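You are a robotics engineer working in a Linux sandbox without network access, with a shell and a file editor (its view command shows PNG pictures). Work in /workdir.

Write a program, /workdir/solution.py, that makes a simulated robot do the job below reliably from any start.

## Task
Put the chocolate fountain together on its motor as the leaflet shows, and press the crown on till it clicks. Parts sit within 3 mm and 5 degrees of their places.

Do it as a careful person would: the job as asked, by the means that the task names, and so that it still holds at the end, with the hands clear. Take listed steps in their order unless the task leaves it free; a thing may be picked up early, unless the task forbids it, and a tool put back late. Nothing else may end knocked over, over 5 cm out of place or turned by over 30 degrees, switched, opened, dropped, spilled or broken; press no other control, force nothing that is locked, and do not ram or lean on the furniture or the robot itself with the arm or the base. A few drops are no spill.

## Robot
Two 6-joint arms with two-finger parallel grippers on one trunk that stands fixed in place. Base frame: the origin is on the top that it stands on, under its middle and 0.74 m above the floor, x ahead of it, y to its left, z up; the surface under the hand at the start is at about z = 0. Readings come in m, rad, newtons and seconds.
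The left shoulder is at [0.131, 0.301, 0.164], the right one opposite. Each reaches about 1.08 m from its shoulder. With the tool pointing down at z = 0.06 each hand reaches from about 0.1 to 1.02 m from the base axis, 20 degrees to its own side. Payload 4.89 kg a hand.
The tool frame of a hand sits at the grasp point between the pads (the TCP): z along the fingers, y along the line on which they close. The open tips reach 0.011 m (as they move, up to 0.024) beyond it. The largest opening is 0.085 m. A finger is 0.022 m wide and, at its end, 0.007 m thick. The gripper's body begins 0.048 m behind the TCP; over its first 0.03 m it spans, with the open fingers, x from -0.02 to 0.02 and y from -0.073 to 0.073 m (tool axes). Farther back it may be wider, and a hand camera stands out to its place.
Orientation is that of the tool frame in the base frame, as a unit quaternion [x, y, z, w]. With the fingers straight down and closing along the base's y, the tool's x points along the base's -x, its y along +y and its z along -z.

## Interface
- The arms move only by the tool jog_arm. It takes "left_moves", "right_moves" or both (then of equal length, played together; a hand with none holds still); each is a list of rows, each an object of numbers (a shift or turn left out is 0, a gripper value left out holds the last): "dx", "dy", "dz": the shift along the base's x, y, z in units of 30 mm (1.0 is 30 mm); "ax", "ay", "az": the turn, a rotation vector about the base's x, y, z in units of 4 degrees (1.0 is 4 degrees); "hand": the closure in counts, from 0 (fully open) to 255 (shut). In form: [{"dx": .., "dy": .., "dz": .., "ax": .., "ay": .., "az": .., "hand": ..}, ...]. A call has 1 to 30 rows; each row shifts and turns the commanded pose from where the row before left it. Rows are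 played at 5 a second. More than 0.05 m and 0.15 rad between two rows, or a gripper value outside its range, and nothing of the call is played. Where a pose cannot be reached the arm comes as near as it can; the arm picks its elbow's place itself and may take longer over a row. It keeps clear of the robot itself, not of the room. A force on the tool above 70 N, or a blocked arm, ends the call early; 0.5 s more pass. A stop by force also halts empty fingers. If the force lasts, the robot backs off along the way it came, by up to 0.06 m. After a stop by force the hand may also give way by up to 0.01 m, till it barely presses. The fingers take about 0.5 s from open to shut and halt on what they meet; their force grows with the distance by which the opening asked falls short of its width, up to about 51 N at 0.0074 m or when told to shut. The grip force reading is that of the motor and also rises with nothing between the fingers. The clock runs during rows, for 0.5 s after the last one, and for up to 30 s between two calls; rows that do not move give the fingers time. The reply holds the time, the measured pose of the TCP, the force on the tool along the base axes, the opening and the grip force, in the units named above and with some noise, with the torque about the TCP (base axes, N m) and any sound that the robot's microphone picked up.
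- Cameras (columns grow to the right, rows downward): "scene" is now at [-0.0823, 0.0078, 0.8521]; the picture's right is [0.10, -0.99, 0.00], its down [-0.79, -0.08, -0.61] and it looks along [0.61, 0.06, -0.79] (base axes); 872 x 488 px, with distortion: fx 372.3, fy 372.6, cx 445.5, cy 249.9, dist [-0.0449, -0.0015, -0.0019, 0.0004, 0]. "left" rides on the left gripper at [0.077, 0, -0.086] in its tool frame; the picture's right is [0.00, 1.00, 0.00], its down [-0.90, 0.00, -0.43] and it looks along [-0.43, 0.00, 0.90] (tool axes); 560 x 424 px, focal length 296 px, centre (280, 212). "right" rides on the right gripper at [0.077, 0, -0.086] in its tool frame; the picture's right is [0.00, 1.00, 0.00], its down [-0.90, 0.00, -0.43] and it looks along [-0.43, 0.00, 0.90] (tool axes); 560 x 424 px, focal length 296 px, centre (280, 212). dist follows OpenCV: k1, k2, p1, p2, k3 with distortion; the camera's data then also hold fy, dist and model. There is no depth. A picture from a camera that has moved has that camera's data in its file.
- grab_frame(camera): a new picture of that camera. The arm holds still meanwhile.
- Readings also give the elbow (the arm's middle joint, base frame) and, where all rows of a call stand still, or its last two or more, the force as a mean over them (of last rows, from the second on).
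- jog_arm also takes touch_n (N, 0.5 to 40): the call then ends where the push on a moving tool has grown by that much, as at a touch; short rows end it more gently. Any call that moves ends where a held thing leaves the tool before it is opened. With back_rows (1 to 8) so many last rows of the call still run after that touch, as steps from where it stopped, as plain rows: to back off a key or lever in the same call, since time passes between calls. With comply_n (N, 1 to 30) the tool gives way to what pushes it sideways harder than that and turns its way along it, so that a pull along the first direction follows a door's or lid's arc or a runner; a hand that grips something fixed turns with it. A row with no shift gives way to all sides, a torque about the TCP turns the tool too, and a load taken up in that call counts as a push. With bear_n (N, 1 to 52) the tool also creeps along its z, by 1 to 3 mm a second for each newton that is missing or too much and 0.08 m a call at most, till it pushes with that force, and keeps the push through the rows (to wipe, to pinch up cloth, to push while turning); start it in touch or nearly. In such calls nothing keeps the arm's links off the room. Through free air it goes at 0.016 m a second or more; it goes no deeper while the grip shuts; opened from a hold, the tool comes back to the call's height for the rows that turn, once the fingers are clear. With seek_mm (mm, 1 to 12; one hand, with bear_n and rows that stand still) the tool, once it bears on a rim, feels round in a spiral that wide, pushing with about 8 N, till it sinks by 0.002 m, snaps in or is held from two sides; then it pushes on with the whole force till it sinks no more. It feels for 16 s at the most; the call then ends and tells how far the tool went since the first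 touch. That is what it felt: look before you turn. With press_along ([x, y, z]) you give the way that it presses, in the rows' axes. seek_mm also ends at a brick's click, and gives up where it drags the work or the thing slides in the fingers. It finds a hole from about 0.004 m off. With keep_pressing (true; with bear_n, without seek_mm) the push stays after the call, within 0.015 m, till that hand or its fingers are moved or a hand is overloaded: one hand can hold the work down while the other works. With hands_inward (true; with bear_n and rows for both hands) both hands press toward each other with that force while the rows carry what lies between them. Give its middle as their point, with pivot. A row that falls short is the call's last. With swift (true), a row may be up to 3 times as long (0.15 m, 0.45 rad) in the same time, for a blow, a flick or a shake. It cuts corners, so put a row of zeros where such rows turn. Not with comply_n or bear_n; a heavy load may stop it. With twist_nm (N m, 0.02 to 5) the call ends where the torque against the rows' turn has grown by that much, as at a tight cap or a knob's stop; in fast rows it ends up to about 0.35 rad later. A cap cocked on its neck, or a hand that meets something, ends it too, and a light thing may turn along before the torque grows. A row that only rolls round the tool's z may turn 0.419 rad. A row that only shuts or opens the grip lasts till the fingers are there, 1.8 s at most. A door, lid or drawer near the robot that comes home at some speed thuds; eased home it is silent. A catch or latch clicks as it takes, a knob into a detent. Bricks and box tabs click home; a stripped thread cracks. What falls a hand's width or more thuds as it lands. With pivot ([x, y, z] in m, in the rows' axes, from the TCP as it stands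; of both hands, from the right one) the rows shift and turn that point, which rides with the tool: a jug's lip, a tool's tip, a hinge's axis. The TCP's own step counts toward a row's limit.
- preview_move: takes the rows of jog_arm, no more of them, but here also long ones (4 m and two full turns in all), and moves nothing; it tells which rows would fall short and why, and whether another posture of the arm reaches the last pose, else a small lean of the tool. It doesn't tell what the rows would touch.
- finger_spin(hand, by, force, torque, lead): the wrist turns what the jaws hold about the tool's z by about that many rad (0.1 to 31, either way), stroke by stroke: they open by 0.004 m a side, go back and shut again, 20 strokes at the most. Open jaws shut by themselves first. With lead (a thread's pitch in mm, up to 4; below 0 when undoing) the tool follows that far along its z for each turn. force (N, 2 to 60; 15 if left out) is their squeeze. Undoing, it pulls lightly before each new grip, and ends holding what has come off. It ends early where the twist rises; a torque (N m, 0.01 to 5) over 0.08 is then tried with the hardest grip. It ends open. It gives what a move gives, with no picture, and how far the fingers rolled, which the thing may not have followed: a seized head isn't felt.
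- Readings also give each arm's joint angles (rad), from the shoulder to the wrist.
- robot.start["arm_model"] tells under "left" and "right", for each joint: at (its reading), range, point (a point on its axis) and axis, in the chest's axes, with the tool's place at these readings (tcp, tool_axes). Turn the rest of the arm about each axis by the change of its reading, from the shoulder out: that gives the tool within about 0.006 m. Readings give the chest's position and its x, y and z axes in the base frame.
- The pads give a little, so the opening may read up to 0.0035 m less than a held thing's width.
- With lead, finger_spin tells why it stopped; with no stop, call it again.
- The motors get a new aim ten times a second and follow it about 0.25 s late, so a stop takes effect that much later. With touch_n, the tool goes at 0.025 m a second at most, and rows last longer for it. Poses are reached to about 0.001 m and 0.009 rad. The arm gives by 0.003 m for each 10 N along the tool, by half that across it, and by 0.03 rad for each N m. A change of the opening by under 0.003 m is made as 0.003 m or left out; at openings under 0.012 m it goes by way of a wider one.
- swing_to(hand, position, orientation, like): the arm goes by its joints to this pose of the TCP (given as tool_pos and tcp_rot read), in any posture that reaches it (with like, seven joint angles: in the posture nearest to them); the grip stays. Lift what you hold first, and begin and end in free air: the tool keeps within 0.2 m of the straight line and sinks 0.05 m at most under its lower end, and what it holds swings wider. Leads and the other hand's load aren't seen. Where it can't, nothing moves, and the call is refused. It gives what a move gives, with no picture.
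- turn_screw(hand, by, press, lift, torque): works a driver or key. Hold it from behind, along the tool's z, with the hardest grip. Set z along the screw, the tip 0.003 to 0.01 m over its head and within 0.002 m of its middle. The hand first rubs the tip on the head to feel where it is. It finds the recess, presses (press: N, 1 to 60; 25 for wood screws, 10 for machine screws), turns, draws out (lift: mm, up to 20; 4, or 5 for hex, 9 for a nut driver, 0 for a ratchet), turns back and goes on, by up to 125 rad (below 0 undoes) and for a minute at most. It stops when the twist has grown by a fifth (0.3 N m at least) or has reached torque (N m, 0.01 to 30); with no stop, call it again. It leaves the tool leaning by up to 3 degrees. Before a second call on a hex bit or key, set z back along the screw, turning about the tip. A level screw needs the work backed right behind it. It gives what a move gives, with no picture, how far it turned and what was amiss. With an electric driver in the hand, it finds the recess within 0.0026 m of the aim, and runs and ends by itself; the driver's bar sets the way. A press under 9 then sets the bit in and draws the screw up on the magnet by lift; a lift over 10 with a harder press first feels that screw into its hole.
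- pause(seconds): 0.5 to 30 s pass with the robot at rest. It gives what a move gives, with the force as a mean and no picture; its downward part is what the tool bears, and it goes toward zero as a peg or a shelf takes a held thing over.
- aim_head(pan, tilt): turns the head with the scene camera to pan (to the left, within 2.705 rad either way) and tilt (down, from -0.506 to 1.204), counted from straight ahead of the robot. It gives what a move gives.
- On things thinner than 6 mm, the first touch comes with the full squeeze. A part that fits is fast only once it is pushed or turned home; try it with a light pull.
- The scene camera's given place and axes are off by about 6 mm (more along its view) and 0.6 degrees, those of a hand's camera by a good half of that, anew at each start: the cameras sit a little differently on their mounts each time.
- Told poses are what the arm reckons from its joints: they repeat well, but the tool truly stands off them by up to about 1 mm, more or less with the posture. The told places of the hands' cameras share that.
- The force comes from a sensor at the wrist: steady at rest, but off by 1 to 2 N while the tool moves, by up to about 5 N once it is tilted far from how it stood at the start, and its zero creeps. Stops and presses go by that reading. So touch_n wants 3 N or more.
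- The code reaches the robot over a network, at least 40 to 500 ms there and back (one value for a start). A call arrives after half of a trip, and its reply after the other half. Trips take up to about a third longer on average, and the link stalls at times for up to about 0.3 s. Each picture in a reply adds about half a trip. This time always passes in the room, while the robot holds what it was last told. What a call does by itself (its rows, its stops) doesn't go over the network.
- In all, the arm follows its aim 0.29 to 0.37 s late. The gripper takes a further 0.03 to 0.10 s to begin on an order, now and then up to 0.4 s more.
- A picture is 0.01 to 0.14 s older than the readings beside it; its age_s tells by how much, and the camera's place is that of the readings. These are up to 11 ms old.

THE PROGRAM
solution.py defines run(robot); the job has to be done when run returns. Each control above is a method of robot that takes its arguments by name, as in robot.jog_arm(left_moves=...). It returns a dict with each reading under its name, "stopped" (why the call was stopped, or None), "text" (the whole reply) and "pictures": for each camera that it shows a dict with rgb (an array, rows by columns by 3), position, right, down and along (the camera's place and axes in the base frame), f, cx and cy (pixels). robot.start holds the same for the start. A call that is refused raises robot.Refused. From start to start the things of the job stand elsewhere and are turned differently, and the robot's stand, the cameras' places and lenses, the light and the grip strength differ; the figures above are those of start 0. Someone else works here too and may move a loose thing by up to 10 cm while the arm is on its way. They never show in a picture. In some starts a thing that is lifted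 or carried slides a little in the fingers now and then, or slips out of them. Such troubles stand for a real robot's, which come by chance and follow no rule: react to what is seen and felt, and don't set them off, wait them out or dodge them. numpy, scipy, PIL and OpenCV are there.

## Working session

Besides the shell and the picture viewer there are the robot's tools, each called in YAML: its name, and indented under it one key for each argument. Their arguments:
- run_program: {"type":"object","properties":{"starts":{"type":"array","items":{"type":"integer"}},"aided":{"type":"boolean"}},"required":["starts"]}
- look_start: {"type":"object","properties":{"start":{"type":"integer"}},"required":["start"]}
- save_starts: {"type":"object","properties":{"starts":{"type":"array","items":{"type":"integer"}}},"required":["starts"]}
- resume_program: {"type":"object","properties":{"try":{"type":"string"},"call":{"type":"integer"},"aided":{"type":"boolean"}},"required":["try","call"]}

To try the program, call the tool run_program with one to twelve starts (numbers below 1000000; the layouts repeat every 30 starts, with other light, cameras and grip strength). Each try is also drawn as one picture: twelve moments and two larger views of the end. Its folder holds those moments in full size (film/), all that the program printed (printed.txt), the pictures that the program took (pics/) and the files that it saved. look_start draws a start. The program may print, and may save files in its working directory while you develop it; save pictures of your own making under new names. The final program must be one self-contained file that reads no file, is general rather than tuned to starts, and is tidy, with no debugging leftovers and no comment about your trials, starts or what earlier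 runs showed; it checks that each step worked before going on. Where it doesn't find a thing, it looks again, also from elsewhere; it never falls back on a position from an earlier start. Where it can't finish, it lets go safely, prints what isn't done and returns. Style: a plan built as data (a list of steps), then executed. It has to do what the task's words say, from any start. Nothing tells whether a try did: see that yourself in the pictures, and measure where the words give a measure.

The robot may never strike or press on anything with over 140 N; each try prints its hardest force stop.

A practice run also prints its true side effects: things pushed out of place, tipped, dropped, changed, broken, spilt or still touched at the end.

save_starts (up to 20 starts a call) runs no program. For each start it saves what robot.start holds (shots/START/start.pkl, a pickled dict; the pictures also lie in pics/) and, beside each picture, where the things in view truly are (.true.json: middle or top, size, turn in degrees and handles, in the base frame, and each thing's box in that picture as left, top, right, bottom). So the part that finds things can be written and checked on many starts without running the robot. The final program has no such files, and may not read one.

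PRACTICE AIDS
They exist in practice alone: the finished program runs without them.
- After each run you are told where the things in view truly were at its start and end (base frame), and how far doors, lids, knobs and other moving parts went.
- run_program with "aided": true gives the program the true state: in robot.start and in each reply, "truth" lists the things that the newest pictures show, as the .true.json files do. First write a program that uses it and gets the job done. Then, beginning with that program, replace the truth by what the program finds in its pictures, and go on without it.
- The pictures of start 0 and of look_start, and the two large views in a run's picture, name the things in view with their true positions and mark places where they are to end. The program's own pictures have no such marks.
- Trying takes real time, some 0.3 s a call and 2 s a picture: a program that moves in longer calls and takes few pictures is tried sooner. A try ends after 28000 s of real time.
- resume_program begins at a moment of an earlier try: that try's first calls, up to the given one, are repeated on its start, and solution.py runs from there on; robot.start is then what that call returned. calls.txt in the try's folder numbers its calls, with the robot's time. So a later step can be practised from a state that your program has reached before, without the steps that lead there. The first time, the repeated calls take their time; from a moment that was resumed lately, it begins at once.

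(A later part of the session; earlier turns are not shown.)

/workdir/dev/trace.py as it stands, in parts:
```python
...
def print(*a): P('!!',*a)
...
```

View /workdir/runs/029_start1045/film.png

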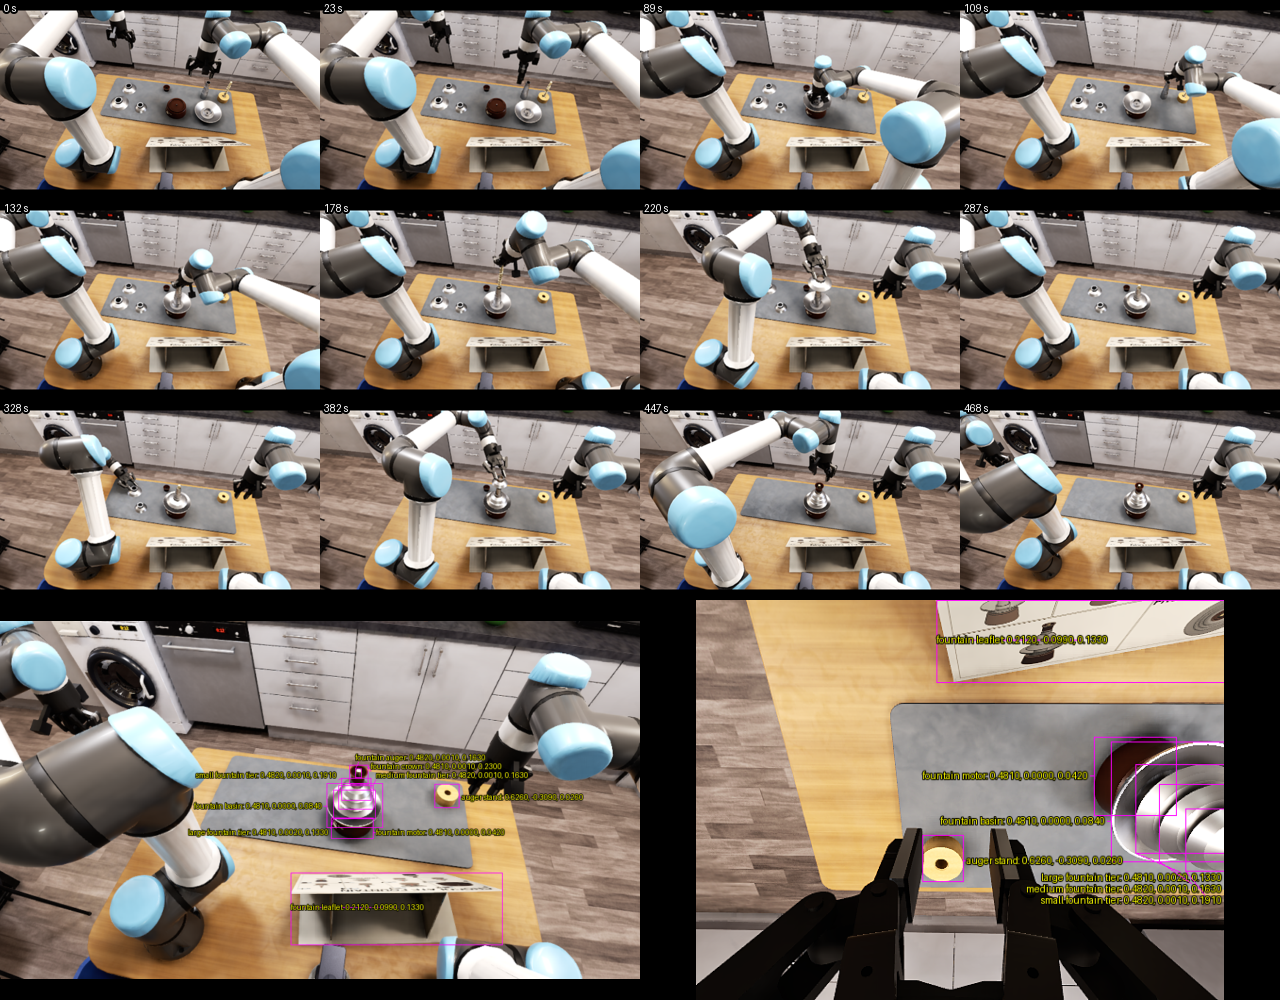

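View /workdir/runs/029_start1041/film.png

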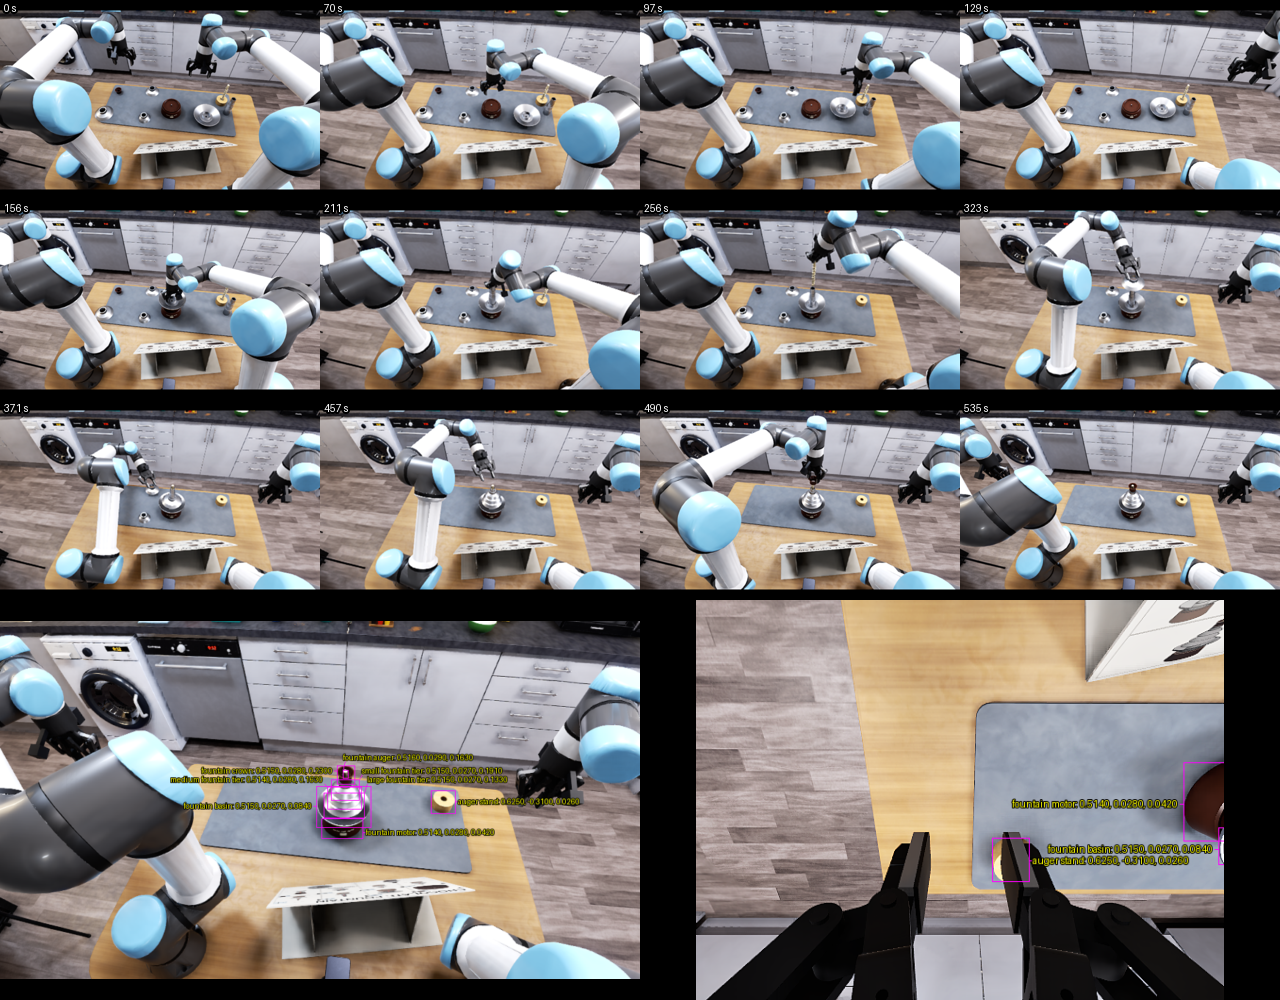

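run_program:
  starts: [1052,1053,1054,1055,1056,1057,1058,1059,1060,1061,1062,1063]

```text
start 1052: the program ran to its end; ended at 403 s after 248 calls; force stops 0; side effects: none; picture: runs/030_start1052/film.png
truly, at the start (base frame, m): fountain motor middle [0.543, 0.039, 0.042], turned 14.0 degrees; fountain basin middle [0.472, -0.215, 0.028], turned 89.0 degrees; fountain tower middle [0.674, -0.077, 0.083], turned -79.0 degrees; fountain auger middle [0.61, -0.328, 0.097], turned 89.0 degrees; large fountain tier middle [0.478, 0.401, 0.026], turned -136.0 degrees; medium fountain tier middle [0.656, 0.253, 0.026], turned 162.0 degrees; small fountain tier middle [0.376, 0.241, 0.026], turned -81.0 degrees; fountain crown middle [0.701, 0.389, 0.022], turned 134.0 degrees; auger stand middle [0.61, -0.328, 0.026], turned 89.0 degrees; grey prep board middle [0.532, 0.034, 0.004], turned 89.0 degrees; fountain leaflet middle [0.219, -0.095, 0.133], turned 89.0 degrees
truly, at the end (base frame, m): fountain motor middle [0.543, 0.039, 0.042], turned 14.0 degrees; fountain basin middle [0.544, 0.039, 0.084], turned 109.0 degrees; fountain tower middle [0.544, 0.038, 0.153], turned -68.0 degrees; fountain auger middle [0.545, 0.038, 0.163], turned 122.0 degrees; large fountain tier middle [0.544, 0.038, 0.133], turned 174.0 degrees; medium fountain tier middle [0.543, 0.038, 0.163], turned 162.0 degrees; small fountain tier middle [0.543, 0.038, 0.191], turned -111.0 degrees; fountain crown middle [0.544, 0.038, 0.23], turned 94.0 degrees; auger stand middle [0.61, -0.328, 0.026], turned 89.0 degrees; grey prep board middle [0.532, 0.034, 0.004], turned 89.0 degrees; fountain leaflet middle [0.219, -0.095, 0.133], turned 89.0 degrees
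The fountain is together and its crown has clicked.

start 1053: the program ran to its end; ended at 500 s after 252 calls; force stops 0; side effects: none; picture: runs/030_start1053/film.png
truly, at the start (base frame, m): fountain motor middle [0.477, -0.022, 0.042], turned 147.0 degrees; fountain basin middle [0.47, -0.241, 0.028], turned -4.0 degrees; fountain tower middle [0.635, 0.05, 0.083], turned 147.0 degrees; fountain auger middle [0.625, -0.36, 0.097], turned 90.0 degrees; large fountain tier middle [0.617, 0.421, 0.026], turned -179.0 degrees; medium fountain tier middle [0.659, 0.187, 0.026], turned -154.0 degrees; small fountain tier middle [0.458, 0.254, 0.026], turned 118.0 degrees; fountain crown middle [0.475, 0.372, 0.022], turned 150.0 degrees; grey prep board middle [0.54, 0.0, 0.004], turned 90.0 degrees; auger stand middle [0.625, -0.36, 0.026], turned 90.0 degrees; fountain leaflet middle [0.242, -0.27, 0.133], turned 90.0 degrees
truly, at the end (base frame, m): fountain motor middle [0.477, -0.022, 0.042], turned 147.0 degrees; fountain basin middle [0.477, -0.021, 0.084], turned 6.0 degrees; fountain tower middle [0.478, -0.021, 0.153], turned 137.0 degrees; fountain auger middle [0.479, -0.022, 0.163], turned 98.0 degrees; large fountain tier middle [0.477, -0.022, 0.133], turned 131.0 degrees; medium fountain tier middle [0.478, -0.022, 0.163], turned -174.0 degrees; small fountain tier middle [0.477, -0.022, 0.191], turned 128.0 degrees; fountain crown middle [0.478, -0.021, 0.23], turned 103.0 degrees
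The fountain is together and its crown has clicked.

start 1054: the program ran to its end; ended at 446 s after 248 calls; force stops 0; side effects: none; picture: runs/030_start1054/film.png
truly, at the start (base frame, m): fountain motor middle [0.575, 0.028, 0.042], turned 86.0 degrees; fountain basin middle [0.481, -0.21, 0.028], turned 89.0 degrees; fountain tower middle [0.701, 0.077, 0.083], turned -51.0 degrees; fountain auger middle [0.62, -0.321, 0.097], turned 89.0 degrees; large fountain tier middle [0.483, 0.37, 0.026], turned 89.0 degrees; medium fountain tier middle [0.643, 0.248, 0.026], turned -68.0 degrees; small fountain tier middle [0.421, 0.188, 0.026], turned 114.0 degrees; fountain crown middle [0.584, 0.384, 0.022], turned 3.0 degrees; grey prep board middle [0.539, 0.039, 0.004], turned 89.0 degrees; auger stand middle [0.62, -0.321, 0.026], turned 89.0 degrees; fountain leaflet middle [0.229, -0.117, 0.133], turned 90.0 degrees
truly, at the end (base frame, m): fountain motor middle [0.575, 0.028, 0.042], turned 86.0 degrees; fountain basin middle [0.574, 0.028, 0.084], turned 109.0 degrees; fountain tower middle [0.574, 0.028, 0.153], turned -62.0 degrees; fountain auger middle [0.575, 0.028, 0.163], turned 124.0 degrees; large fountain tier middle [0.573, 0.028, 0.133], turned 40.0 degrees; medium fountain tier middle [0.573, 0.028, 0.163], turned -88.0 degrees; small fountain tier middle [0.573, 0.028, 0.191], turned 94.0 degrees; fountain crown middle [0.574, 0.028, 0.23], turned -36.0 degrees; auger stand middle [0.62, -0.321, 0.026], turned 89.0 degrees; fountain leaflet middle [0.229, -0.117, 0.133], turned 90.0 degrees
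The fountain is together and its crown has clicked.

start 1055: the program ran to its end; ended at 402 s after 255 calls; force stops 0; side effects: none; picture: runs/030_start1055/film.png
truly, at the start (base frame, m): fountain motor middle [0.608, -0.003, 0.042], turned 160.0 degrees; fountain basin middle [0.473, -0.199, 0.028], turned 89.0 degrees; fountain tower middle [0.64, -0.138, 0.083], turned -111.0 degrees; fountain auger middle [0.611, -0.312, 0.097], turned 89.0 degrees; large fountain tier middle [0.455, 0.463, 0.026], turned 108.0 degrees; medium fountain tier middle [0.64, 0.23, 0.026], turned -46.0 degrees; small fountain tier middle [0.389, 0.18, 0.026], turned 94.0 degrees; fountain crown middle [0.626, 0.451, 0.022], turned 57.0 degrees; grey prep board middle [0.534, 0.049, 0.004], turned 89.0 degrees; auger stand middle [0.611, -0.312, 0.026], turned 89.0 degrees; fountain leaflet middle [0.21, -0.133, 0.133], turned 95.0 degrees
truly, at the end (base frame, m): fountain motor middle [0.608, -0.003, 0.042], turned 160.0 degrees; fountain basin middle [0.608, -0.004, 0.084], turned 109.0 degrees; fountain tower middle [0.608, -0.003, 0.153], turned -103.0 degrees; fountain auger middle [0.609, -0.003, 0.163], turned 117.0 degrees; large fountain tier middle [0.607, -0.003, 0.133], turned 48.0 degrees; medium fountain tier middle [0.608, -0.003, 0.163], turned -67.0 degrees; small fountain tier middle [0.608, -0.003, 0.191], turned 75.0 degrees; fountain crown middle [0.608, -0.003, 0.23], turned 17.0 degrees; fountain leaflet middle [0.21, -0.133, 0.133], turned 95.0 degrees; auger stand middle [0.611, -0.312, 0.026], turned 89.0 degrees; grey prep board middle [0.534, 0.049, 0.004], turned 89.0 degrees
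The fountain is together and its crown has clicked.

start 1056: the program ran to its end; ended at 639 s after 322 calls; force stops 0; side effects: none; picture: runs/030_start1056/film.png
truly, at the start (base frame, m): fountain motor middle [0.585, 0.057, 0.042], turned 80.0 degrees; fountain basin middle [0.476, -0.316, 0.028], turned 13.0 degrees; fountain tower middle [0.705, -0.001, 0.083], turned 113.0 degrees; fountain auger middle [0.625, -0.31, 0.097], turned 90.0 degrees; large fountain tier middle [0.447, 0.461, 0.026], turned 81.0 degrees; medium fountain tier middle [0.501, 0.241, 0.026], turned 92.0 degrees; small fountain tier middle [0.379, 0.189, 0.026], turned 22.0 degrees; fountain crown middle [0.588, 0.384, 0.022], turned 75.0 degrees; grey prep board middle [0.54, 0.05, 0.004], turned 90.0 degrees; auger stand middle [0.625, -0.31, 0.026], turned 90.0 degrees; fountain leaflet middle [0.198, -0.032, 0.133], turned 90.0 degrees
truly, at the end (base frame, m): fountain motor middle [0.585, 0.057, 0.042], turned 80.0 degrees; fountain basin middle [0.586, 0.057, 0.084], turned 43.0 degrees; fountain tower middle [0.586, 0.058, 0.153], turned 111.0 degrees; fountain auger middle [0.587, 0.058, 0.163], turned 122.0 degrees; large fountain tier middle [0.587, 0.058, 0.133], turned 20.0 degrees; medium fountain tier middle [0.586, 0.057, 0.163], turned 72.0 degrees; small fountain tier middle [0.586, 0.057, 0.191], turned 16.0 degrees; fountain crown middle [0.586, 0.058, 0.23], turned 44.0 degrees; auger stand middle [0.625, -0.31, 0.026], turned 90.0 degrees
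Trouble in the step 'put the medium tier on the tower': the medium tier slipped out of the fingers
Trouble in the step 'put the small tier on the tower': the small tier slipped out of the fingers
The fountain is together and its crown has clicked.

start 1057: the program ran to its end; ended at 471 s after 284 calls; force stops 0; side effects: none; picture: runs/030_start1057/film.png
truly, at the start (base frame, m): fountain motor middle [0.526, 0.04, 0.042], turned 105.0 degrees; fountain basin middle [0.475, -0.195, 0.028], turned 90.0 degrees; fountain tower middle [0.657, 0.058, 0.083], turned 5.0 degrees; fountain auger middle [0.615, -0.305, 0.097], turned 90.0 degrees; large fountain tier middle [0.464, 0.462, 0.026], turned 91.0 degrees; medium fountain tier middle [0.616, 0.267, 0.026], turned 148.0 degrees; small fountain tier middle [0.374, 0.328, 0.026], turned -60.0 degrees; fountain crown middle [0.501, 0.214, 0.022], turned -146.0 degrees; grey prep board middle [0.529, 0.055, 0.004], turned 90.0 degrees; auger stand middle [0.615, -0.305, 0.026], turned 90.0 degrees
truly, at the end (base frame, m): fountain motor middle [0.526, 0.04, 0.042], turned 105.0 degrees; fountain basin middle [0.527, 0.041, 0.084], turned 110.0 degrees; fountain tower middle [0.527, 0.041, 0.153], turned -5.0 degrees; fountain auger middle [0.528, 0.04, 0.163], turned 113.0 degrees; large fountain tier middle [0.527, 0.041, 0.133], turned 31.0 degrees; medium fountain tier middle [0.527, 0.041, 0.163], turned 131.0 degrees; small fountain tier middle [0.527, 0.041, 0.191], turned -111.0 degrees; fountain crown middle [0.527, 0.041, 0.23], turned -165.0 degrees
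Trouble in the step 'put the medium tier on the tower': the medium tier slipped out of the fingers
The fountain is together and its crown has clicked.

start 1058: the program ran to its end; ended at 520 s after 294 calls; force stops 0; side effects: none; picture: runs/030_start1058/film.png
truly, at the start (base frame, m): fountain motor middle [0.491, -0.019, 0.042], turned 98.0 degrees; fountain basin middle [0.48, -0.218, 0.028], turned 89.0 degrees; fountain tower middle [0.693, -0.15, 0.083], turned -20.0 degrees; fountain auger middle [0.619, -0.33, 0.097], turned 89.0 degrees; large fountain tier middle [0.481, 0.362, 0.026], turned 89.0 degrees; medium fountain tier middle [0.675, 0.349, 0.026], turned -10.0 degrees; small fountain tier middle [0.417, 0.136, 0.026], turned 43.0 degrees; fountain crown middle [0.67, 0.098, 0.022], turned -52.0 degrees; auger stand middle [0.619, -0.33, 0.026], turned 89.0 degrees; grey prep board middle [0.538, 0.031, 0.004], turned 89.0 degrees
truly, at the end (base frame, m): fountain motor middle [0.491, -0.019, 0.042], turned 98.0 degrees; fountain basin middle [0.491, -0.019, 0.084], turned 109.0 degrees; fountain tower middle [0.491, -0.02, 0.153], turned -20.0 degrees; fountain auger middle [0.491, -0.021, 0.163], turned 103.0 degrees; large fountain tier middle [0.491, -0.02, 0.133], turned 41.0 degrees; medium fountain tier middle [0.49, -0.02, 0.163], turned -48.0 degrees; small fountain tier middle [0.49, -0.019, 0.191], turned 23.0 degrees; fountain crown middle [0.491, -0.02, 0.23], turned -68.0 degrees
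Trouble in the step 'put the crown on the tower': the crown is not where it was
The fountain is together and its crown has clicked.

start 1059: the program ran to its end; ended at 1050 s after 494 calls; force stops 0; side effects: none; picture: runs/030_start1059/film.png
truly, at the start (base frame, m): fountain motor middle [0.475, -0.01, 0.042], turned -16.0 degrees; fountain basin middle [0.484, -0.209, 0.028], turned 90.0 degrees; fountain tower middle [0.529, -0.356, 0.083], turned 23.0 degrees; fountain auger middle [0.625, -0.31, 0.097], turned 90.0 degrees; large fountain tier middle [0.511, 0.41, 0.026], turned 90.0 degrees; medium fountain tier middle [0.574, 0.21, 0.026], turned -177.0 degrees; small fountain tier middle [0.419, 0.23, 0.026], turned 81.0 degrees; fountain crown middle [0.648, 0.399, 0.022], turned -178.0 degrees; auger stand middle [0.625, -0.31, 0.026], turned 90.0 degrees; grey prep board middle [0.54, 0.05, 0.004], turned 90.0 degrees; fountain leaflet middle [0.223, -0.014, 0.133], turned 99.0 degrees
truly, at the end (base frame, m): fountain motor middle [0.475, -0.01, 0.042], turned -16.0 degrees; fountain basin middle [0.475, -0.009, 0.084], turned 109.0 degrees; fountain tower middle [0.475, -0.009, 0.153], turned -137.0 degrees; fountain auger middle [0.475, -0.008, 0.163], turned 126.0 degrees; large fountain tier middle [0.475, -0.009, 0.133], turned 39.0 degrees; medium fountain tier middle [0.475, -0.009, 0.163], turned 164.0 degrees; small fountain tier middle [0.475, -0.009, 0.191], turned 44.0 degrees; fountain crown middle [0.475, -0.009, 0.23], turned 151.0 degrees
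The tower does not go down to its seat as it is held; it is set aside and taken anew.
The tower does not go down to its seat as it is held; it is set aside and taken anew.
Trouble in the step 'put the small tier on the tower': the small tier slipped out of the fingers
Trouble in the step 'put the crown on the tower': the crown slipped out of the fingers
Trouble in the step 'put the crown on the tower': the crown is not where it was
The fountain is together and its crown has clicked.

start 1060: the program ran to its end; ended at 502 s after 247 calls; force stops 0; side effects: none; picture: runs/030_start1060/film.png
truly, at the start (base frame, m): fountain motor middle [0.489, 0.039, 0.042], turned 89.0 degrees; fountain basin middle [0.47, -0.158, 0.028], turned 180.0 degrees; fountain tower middle [0.635, -0.052, 0.083], turned 120.0 degrees; fountain auger middle [0.609, -0.323, 0.097], turned 89.0 degrees; large fountain tier middle [0.477, 0.408, 0.026], turned -92.0 degrees; medium fountain tier middle [0.595, 0.194, 0.026], turned -160.0 degrees; small fountain tier middle [0.414, 0.211, 0.026], turned -112.0 degrees; fountain crown middle [0.64, 0.332, 0.022], turned 165.0 degrees; grey prep board middle [0.529, 0.039, 0.004], turned 89.0 degrees; fountain leaflet middle [0.205, -0.084, 0.133], turned 87.0 degrees; auger stand middle [0.609, -0.323, 0.026], turned 89.0 degrees
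truly, at the end (base frame, m): fountain motor middle [0.489, 0.039, 0.042], turned 89.0 degrees; fountain basin middle [0.49, 0.039, 0.084], turned -160.0 degrees; fountain tower middle [0.49, 0.039, 0.153], turned 130.0 degrees; fountain auger middle [0.491, 0.039, 0.163], turned 103.0 degrees; large fountain tier middle [0.49, 0.039, 0.133], turned -142.0 degrees; medium fountain tier middle [0.49, 0.04, 0.163], turned -170.0 degrees; small fountain tier middle [0.49, 0.039, 0.191], turned -132.0 degrees; fountain crown middle [0.49, 0.039, 0.23], turned 136.0 degrees
The fountain is together and its crown has clicked.

start 1061: the program ran to its end; ended at 492 s after 249 calls; force stops 0; side effects: none; picture: runs/030_start1061/film.png
truly, at the start (base frame, m): fountain motor middle [0.48, 0.026, 0.042], turned -59.0 degrees; fountain basin middle [0.473, -0.194, 0.028], turned 91.0 degrees; fountain tower middle [0.683, -0.203, 0.083], turned -13.0 degrees; fountain auger middle [0.615, -0.301, 0.097], turned 91.0 degrees; large fountain tier middle [0.537, 0.483, 0.026], turned 172.0 degrees; medium fountain tier middle [0.628, 0.321, 0.026], turned 163.0 degrees; small fountain tier middle [0.363, 0.34, 0.026], turned -143.0 degrees; fountain crown middle [0.655, 0.119, 0.022], turned -70.0 degrees; grey prep board middle [0.523, 0.057, 0.004], turned 91.0 degrees; auger stand middle [0.615, -0.301, 0.026], turned 91.0 degrees; fountain leaflet middle [0.209, -0.081, 0.133], turned 96.0 degrees
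truly, at the end (base frame, m): fountain motor middle [0.48, 0.026, 0.042], turned -59.0 degrees; fountain basin middle [0.48, 0.026, 0.084], turned 111.0 degrees; fountain tower middle [0.48, 0.027, 0.153], turned 17.0 degrees; fountain auger middle [0.481, 0.028, 0.163], turned 127.0 degrees; large fountain tier middle [0.48, 0.027, 0.133], turned 122.0 degrees; medium fountain tier middle [0.48, 0.027, 0.163], turned 133.0 degrees; small fountain tier middle [0.48, 0.027, 0.191], turned 158.0 degrees; fountain crown middle [0.48, 0.027, 0.23], turned -80.0 degrees; fountain leaflet middle [0.209, -0.081, 0.133], turned 96.0 degrees; auger stand middle [0.615, -0.301, 0.026], turned 91.0 degrees
The fountain is together and its crown has clicked.

start 1062: the program ran to its end; ended at 416 s after 247 calls; force stops 0; side effects: none; picture: runs/030_start1062/film.png
truly, at the start (base frame, m): fountain motor middle [0.528, -0.076, 0.042], turned 152.0 degrees; fountain basin middle [0.483, -0.267, 0.028], turned 90.0 degrees; fountain tower middle [0.624, 0.07, 0.083], turned -8.0 degrees; fountain auger middle [0.622, -0.378, 0.097], turned 90.0 degrees; large fountain tier middle [0.483, 0.313, 0.026], turned 90.0 degrees; medium fountain tier middle [0.64, 0.242, 0.026], turned -5.0 degrees; small fountain tier middle [0.467, 0.094, 0.026], turned -4.0 degrees; fountain crown middle [0.585, 0.369, 0.022], turned -171.0 degrees; auger stand middle [0.622, -0.378, 0.026], turned 90.0 degrees; grey prep board middle [0.54, -0.017, 0.004], turned 90.0 degrees; fountain leaflet middle [0.23, -0.164, 0.133], turned 86.0 degrees
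truly, at the end (base frame, m): fountain motor middle [0.528, -0.076, 0.042], turned 152.0 degrees; fountain basin middle [0.528, -0.075, 0.084], turned 109.0 degrees; fountain tower middle [0.528, -0.075, 0.153], turned -28.0 degrees; fountain auger middle [0.529, -0.075, 0.163], turned 121.0 degrees; large fountain tier middle [0.528, -0.075, 0.133], turned 39.0 degrees; medium fountain tier middle [0.528, -0.075, 0.163], turned -35.0 degrees; small fountain tier middle [0.528, -0.075, 0.191], turned -24.0 degrees; fountain crown middle [0.528, -0.075, 0.23], turned 148.0 degrees; fountain leaflet middle [0.23, -0.164, 0.133], turned 86.0 degrees
The fountain is together and its crown has clicked.

start 1063: the program ran to its end; ended at 473 s after 255 calls; force stops 0; side effects: none; picture: runs/030_start1063/film.png
truly, at the start (base frame, m): fountain motor middle [0.491, 0.011, 0.042], turned -29.0 degrees; fountain basin middle [0.487, -0.208, 0.028], turned 90.0 degrees; fountain tower middle [0.67, 0.094, 0.083], turned -180.0 degrees; fountain auger middle [0.627, -0.318, 0.097], turned 90.0 degrees; large fountain tier middle [0.482, 0.372, 0.026], turned 90.0 degrees; medium fountain tier middle [0.602, 0.218, 0.026], turned -103.0 degrees; small fountain tier middle [0.4, 0.193, 0.026], turned -164.0 degrees; fountain crown middle [0.584, 0.33, 0.022], turned -2.0 degrees; fountain leaflet middle [0.208, -0.141, 0.133], turned 94.0 degrees; grey prep board middle [0.542, 0.042, 0.004], turned 90.0 degrees; auger stand middle [0.627, -0.318, 0.026], turned 90.0 degrees
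truly, at the end (base frame, m): fountain motor middle [0.491, 0.011, 0.042], turned -29.0 degrees; fountain basin middle [0.491, 0.012, 0.084], turned 110.0 degrees; fountain tower middle [0.49, 0.012, 0.153], turned 170.0 degrees; fountain auger middle [0.491, 0.012, 0.163], turned 130.0 degrees; large fountain tier middle [0.49, 0.012, 0.133], turned 40.0 degrees; medium fountain tier middle [0.49, 0.012, 0.163], turned -93.0 degrees; small fountain tier middle [0.49, 0.012, 0.191], turned 176.0 degrees; fountain crown middle [0.49, 0.012, 0.23], turned -41.0 degrees; fountain leaflet middle [0.208, -0.141, 0.133], turned 94.0 degrees
The fountain is together and its crown has clicked.
```

View /workdir/runs/030_start1059/film.png

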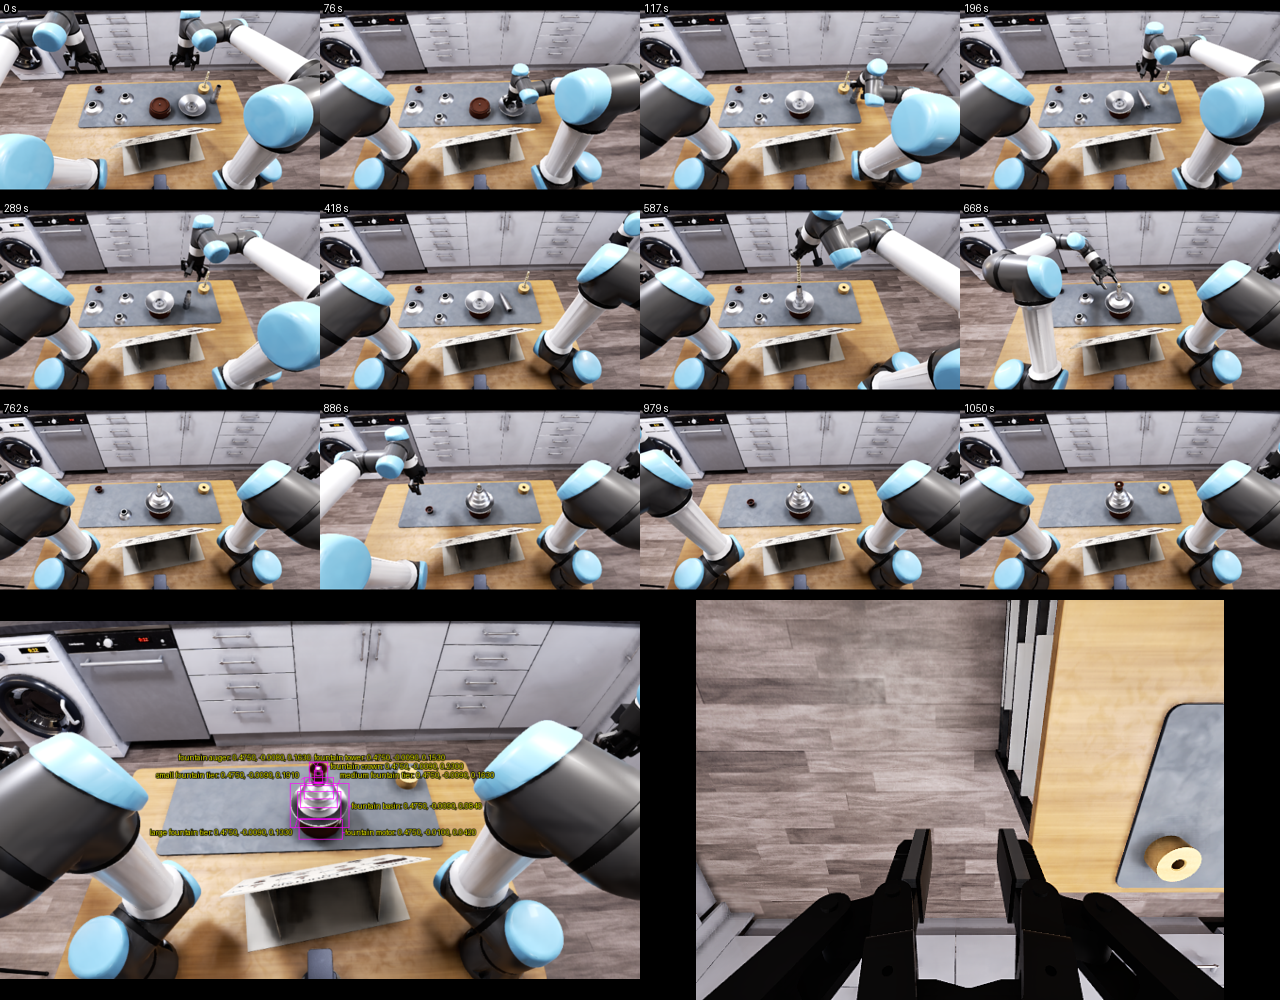

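```bash
cd /workdir/runs/030_start1059; ls pics | grep png | sed -n 10,60p | tr '\n' ' '; grep grab calls.txt | sed -n 12,56p | awk '{printf "%s:%s ", $1,$2}'
```

```text
016_right.png 022_right.png 024_right.png 026_right.png 029_right.png 036_right.png 037_scene.png 043_right.png 056_right.png 057_scene.png 060_right.png 063_right.png 065_right.png 067_right.png 074_right.png 075_scene.png 079_right.png 086_right.png 089_right.png 093_right.png 095_scene.png 098_right.png 100_right.png 104_right.png 106_scene.png 109_right.png 111_right.png 114_right.png 120_right.png 127_right.png 129_right.png 132_right.png 135_scene.png 138_right.png 140_right.png 143_right.png 146_scene.png 149_right.png 151_right.png 153_right.png 155_right.png 161_right.png 162_scene.png 165_right.png 172_right.png 174_right.png 177_right.png 179_scene.png 182_right.png 184_right.png 187_right.png 28:83.8 29:84.0 34:89.1 45:104.4 46:104.6 49:108.2 51:110.9 53:113.7 55:116.0 60:127.3 61:127.5 64:136.7 70:147.3 72:151.7 75:160.0 77:164.2 79:196.6 81:200.7 84:208.8 86:214.0 89:221.9 91:225.0 93:227.6 98:244.2 104:257.2 106:261.3 109:269.4 111:273.8 113:289.1 115:294.3 118:302.6 120:307.8 123:314.2 125:317.1 127:320.1 129:322.7 134:332.0 135:332.2 138:340.6 144:353.4 146:357.6 149:365.9 151:370.3 153:400.6 155:404.9 
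```

run_program:
  starts: [1064,1065,1066,1067,1068,1069]

```text
start 1064: the program ran to its end; ended at 445 s after 262 calls; force stops 0; side effects: none; picture: runs/031_start1064/film.png
truly, at the start (base frame, m): fountain motor middle [0.488, -0.019, 0.042], turned -106.0 degrees; fountain basin middle [0.485, -0.203, 0.028], turned 90.0 degrees; fountain tower middle [0.673, -0.174, 0.083], turned -116.0 degrees; fountain auger middle [0.624, -0.314, 0.097], turned 90.0 degrees; large fountain tier middle [0.483, 0.457, 0.026], turned 15.0 degrees; medium fountain tier middle [0.679, 0.116, 0.026], turned -86.0 degrees; small fountain tier middle [0.381, 0.219, 0.026], turned 74.0 degrees; fountain crown middle [0.682, 0.326, 0.022], turned -160.0 degrees; grey prep board middle [0.54, 0.047, 0.004], turned 90.0 degrees; auger stand middle [0.624, -0.314, 0.026], turned 90.0 degrees; fountain leaflet middle [0.187, -0.053, 0.133], turned 90.0 degrees
truly, at the end (base frame, m): fountain motor middle [0.488, -0.019, 0.042], turned -106.0 degrees; fountain basin middle [0.488, -0.019, 0.084], turned 100.0 degrees; fountain tower middle [0.488, -0.019, 0.153], turned -112.0 degrees; fountain auger middle [0.489, -0.019, 0.163], turned 98.0 degrees; large fountain tier middle [0.488, -0.019, 0.133], turned -43.0 degrees; medium fountain tier middle [0.488, -0.019, 0.163], turned -107.0 degrees; small fountain tier middle [0.487, -0.019, 0.191], turned 42.0 degrees; fountain crown middle [0.488, -0.019, 0.23], turned 160.0 degrees
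The fountain is together and its crown has clicked.

start 1065: the program ran to its end; ended at 476 s after 245 calls; force stops 0; side effects: none; picture: runs/031_start1065/film.png
truly, at the start (base frame, m): fountain motor middle [0.658, -0.022, 0.042], turned -86.0 degrees; fountain basin middle [0.483, -0.28, 0.028], turned 90.0 degrees; fountain tower middle [0.612, -0.218, 0.083], turned -12.0 degrees; fountain auger middle [0.622, -0.391, 0.097], turned 90.0 degrees; large fountain tier middle [0.483, 0.3, 0.026], turned 90.0 degrees; medium fountain tier middle [0.668, 0.159, 0.026], turned 103.0 degrees; small fountain tier middle [0.381, 0.14, 0.026], turned -108.0 degrees; fountain crown middle [0.619, 0.341, 0.022], turned -148.0 degrees; auger stand middle [0.622, -0.391, 0.026], turned 90.0 degrees; grey prep board middle [0.54, -0.03, 0.004], turned 90.0 degrees; fountain leaflet middle [0.238, -0.182, 0.133], turned 86.0 degrees
truly, at the end (base frame, m): fountain motor middle [0.658, -0.022, 0.042], turned -86.0 degrees; fountain basin middle [0.659, -0.022, 0.084], turned 109.0 degrees; fountain tower middle [0.659, -0.022, 0.153], turned 8.0 degrees; fountain auger middle [0.659, -0.023, 0.163], turned 117.0 degrees; large fountain tier middle [0.659, -0.023, 0.133], turned 50.0 degrees; medium fountain tier middle [0.659, -0.023, 0.163], turned 94.0 degrees; small fountain tier middle [0.659, -0.023, 0.191], turned -118.0 degrees; fountain crown middle [0.659, -0.022, 0.23], turned -178.0 degrees; auger stand middle [0.622, -0.391, 0.026], turned 90.0 degrees; fountain leaflet middle [0.238, -0.182, 0.133], turned 86.0 degrees; grey prep board middle [0.54, -0.03, 0.004], turned 90.0 degrees
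The fountain is together and its crown has clicked.

start 1066: the program ran to its end; ended at 488 s after 283 calls; force stops 0; side effects: none; picture: runs/031_start1066/film.png
truly, at the start (base frame, m): fountain motor middle [0.477, 0.001, 0.042], turned -168.0 degrees; fountain basin middle [0.485, -0.2, 0.028], turned 90.0 degrees; fountain tower middle [0.637, 0.006, 0.083], turned -144.0 degrees; fountain auger middle [0.625, -0.31, 0.097], turned 90.0 degrees; large fountain tier middle [0.474, 0.466, 0.026], turned -21.0 degrees; medium fountain tier middle [0.653, 0.308, 0.026], turned 66.0 degrees; small fountain tier middle [0.406, 0.192, 0.026], turned -178.0 degrees; fountain crown middle [0.699, 0.416, 0.022], turned 1.0 degrees; auger stand middle [0.625, -0.31, 0.026], turned 90.0 degrees; grey prep board middle [0.54, 0.05, 0.004], turned 90.0 degrees; fountain leaflet middle [0.214, -0.105, 0.133], turned 85.0 degrees
truly, at the end (base frame, m): fountain motor middle [0.477, 0.001, 0.042], turned -168.0 degrees; fountain basin middle [0.478, 0.001, 0.084], turned 111.0 degrees; fountain tower middle [0.478, 0.0, 0.153], turned -155.0 degrees; fountain auger middle [0.479, -0.001, 0.163], turned 104.0 degrees; large fountain tier middle [0.478, 0.0, 0.133], turned -81.0 degrees; medium fountain tier middle [0.479, -0.001, 0.163], turned 156.0 degrees; small fountain tier middle [0.478, 0.0, 0.191], turned 162.0 degrees; fountain crown middle [0.478, 0.0, 0.23], turned -39.0 degrees
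The fountain is together and its crown has clicked.

start 1067: the program ran to its end; ended at 492 s after 273 calls; force stops 0; side effects: none; picture: runs/031_start1067/film.png
truly, at the start (base frame, m): fountain motor middle [0.493, 0.031, 0.042], turned -80.0 degrees; fountain basin middle [0.485, -0.2, 0.028], turned 90.0 degrees; fountain tower middle [0.534, -0.346, 0.083], turned 93.0 degrees; fountain auger middle [0.625, -0.31, 0.097], turned 90.0 degrees; large fountain tier middle [0.48, 0.38, 0.026], turned 90.0 degrees; medium fountain tier middle [0.564, 0.216, 0.026], turned 43.0 degrees; small fountain tier middle [0.418, 0.247, 0.026], turned 157.0 degrees; fountain crown middle [0.592, 0.4, 0.022], turned -162.0 degrees; fountain leaflet middle [0.193, -0.135, 0.133], turned 86.0 degrees; grey prep board middle [0.54, 0.05, 0.004], turned 90.0 degrees
truly, at the end (base frame, m): fountain motor middle [0.493, 0.031, 0.042], turned -80.0 degrees; fountain basin middle [0.493, 0.031, 0.084], turned 110.0 degrees; fountain tower middle [0.494, 0.031, 0.153], turned 113.0 degrees; fountain auger middle [0.495, 0.031, 0.163], turned 102.0 degrees; large fountain tier middle [0.494, 0.031, 0.133], turned 40.0 degrees; medium fountain tier middle [0.494, 0.031, 0.163], turned 23.0 degrees; small fountain tier middle [0.494, 0.031, 0.191], turned 134.0 degrees; fountain crown middle [0.494, 0.031, 0.23], turned 159.0 degrees
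Trouble in the step 'put the small tier on the tower': the small tier is not where it was
The fountain is together and its crown has clicked.

start 1068: the program ran to its end; ended at 475 s after 249 calls; force stops 0; side effects: none; picture: runs/031_start1068/film.png
truly, at the start (base frame, m): fountain motor middle [0.472, 0.039, 0.042], turned 34.0 degrees; fountain basin middle [0.485, -0.2, 0.028], turned 90.0 degrees; fountain tower middle [0.699, 0.148, 0.083], turned 13.0 degrees; fountain auger middle [0.625, -0.31, 0.097], turned 90.0 degrees; large fountain tier middle [0.463, 0.477, 0.026], turned 15.0 degrees; medium fountain tier middle [0.628, 0.376, 0.026], turned 176.0 degrees; small fountain tier middle [0.371, 0.212, 0.026], turned -136.0 degrees; fountain crown middle [0.497, 0.192, 0.022], turned -82.0 degrees; grey prep board middle [0.54, 0.05, 0.004], turned 90.0 degrees; fountain leaflet middle [0.188, -0.132, 0.133], turned 89.0 degrees; auger stand middle [0.625, -0.31, 0.026], turned 90.0 degrees
truly, at the end (base frame, m): fountain motor middle [0.472, 0.039, 0.042], turned 34.0 degrees; fountain basin middle [0.473, 0.039, 0.084], turned 110.0 degrees; fountain tower middle [0.473, 0.039, 0.153], turned -7.0 degrees; fountain auger middle [0.474, 0.038, 0.163], turned 103.0 degrees; large fountain tier middle [0.474, 0.039, 0.133], turned -44.0 degrees; medium fountain tier middle [0.473, 0.039, 0.163], turned 136.0 degrees; small fountain tier middle [0.473, 0.039, 0.191], turned -169.0 degrees; fountain crown middle [0.473, 0.039, 0.23], turned -94.0 degrees
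The fountain is together and its crown has clicked.

start 1069: the program ran to its end; ended at 522 s after 278 calls; force stops 0; side effects: none; picture: runs/031_start1069/film.png
truly, at the start (base frame, m): fountain motor middle [0.56, 0.01, 0.042], turned -100.0 degrees; fountain basin middle [0.438, -0.249, 0.028], turned 90.0 degrees; fountain tower middle [0.584, -0.219, 0.083], turned -105.0 degrees; fountain auger middle [0.579, -0.358, 0.097], turned 90.0 degrees; large fountain tier middle [0.458, 0.42, 0.026], turned -72.0 degrees; medium fountain tier middle [0.592, 0.207, 0.026], turned -103.0 degrees; small fountain tier middle [0.387, -0.003, 0.026], turned -96.0 degrees; fountain crown middle [0.625, 0.364, 0.022], turned -44.0 degrees; fountain leaflet middle [0.178, -0.115, 0.133], turned 89.0 degrees; grey prep board middle [0.491, 0.001, 0.004], turned 90.0 degrees; auger stand middle [0.579, -0.358, 0.026], turned 90.0 degrees
truly, at the end (base frame, m): fountain motor middle [0.56, 0.01, 0.042], turned -100.0 degrees; fountain basin middle [0.56, 0.01, 0.084], turned 111.0 degrees; fountain tower middle [0.56, 0.01, 0.153], turned -95.0 degrees; fountain auger middle [0.56, 0.009, 0.163], turned 111.0 degrees; large fountain tier middle [0.559, 0.009, 0.133], turned -130.0 degrees; medium fountain tier middle [0.559, 0.009, 0.163], turned -113.0 degrees; small fountain tier middle [0.559, 0.01, 0.191], turned -128.0 degrees; fountain crown middle [0.56, 0.01, 0.23], turned -85.0 degrees
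Trouble in the step 'put the small tier on the tower': the small tier slipped out of the fingers
The fountain is together and its crown has clicked.
```

```bash
cd /workdir && wc -l solution.py && md5sum solution.py && python -c "import ast;ast.parse(open('solution.py').read());print('parses')" && grep -nE "open\(|pickle|truth|imwrite|\.save\(|np\.load" solution.py | head; ls -lt --time-style=full-iso solution.py; ls -dt */ | head -20
```

```text
1747 solution.py
f6a1016bf770252b7e830031486871ea  solution.py
parses
-rw-r--r-- 1 agent agent 90440 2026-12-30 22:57:06.510996470 +0000 solution.py
runs/
dev/
src/
pics/
shots/
start0/
```

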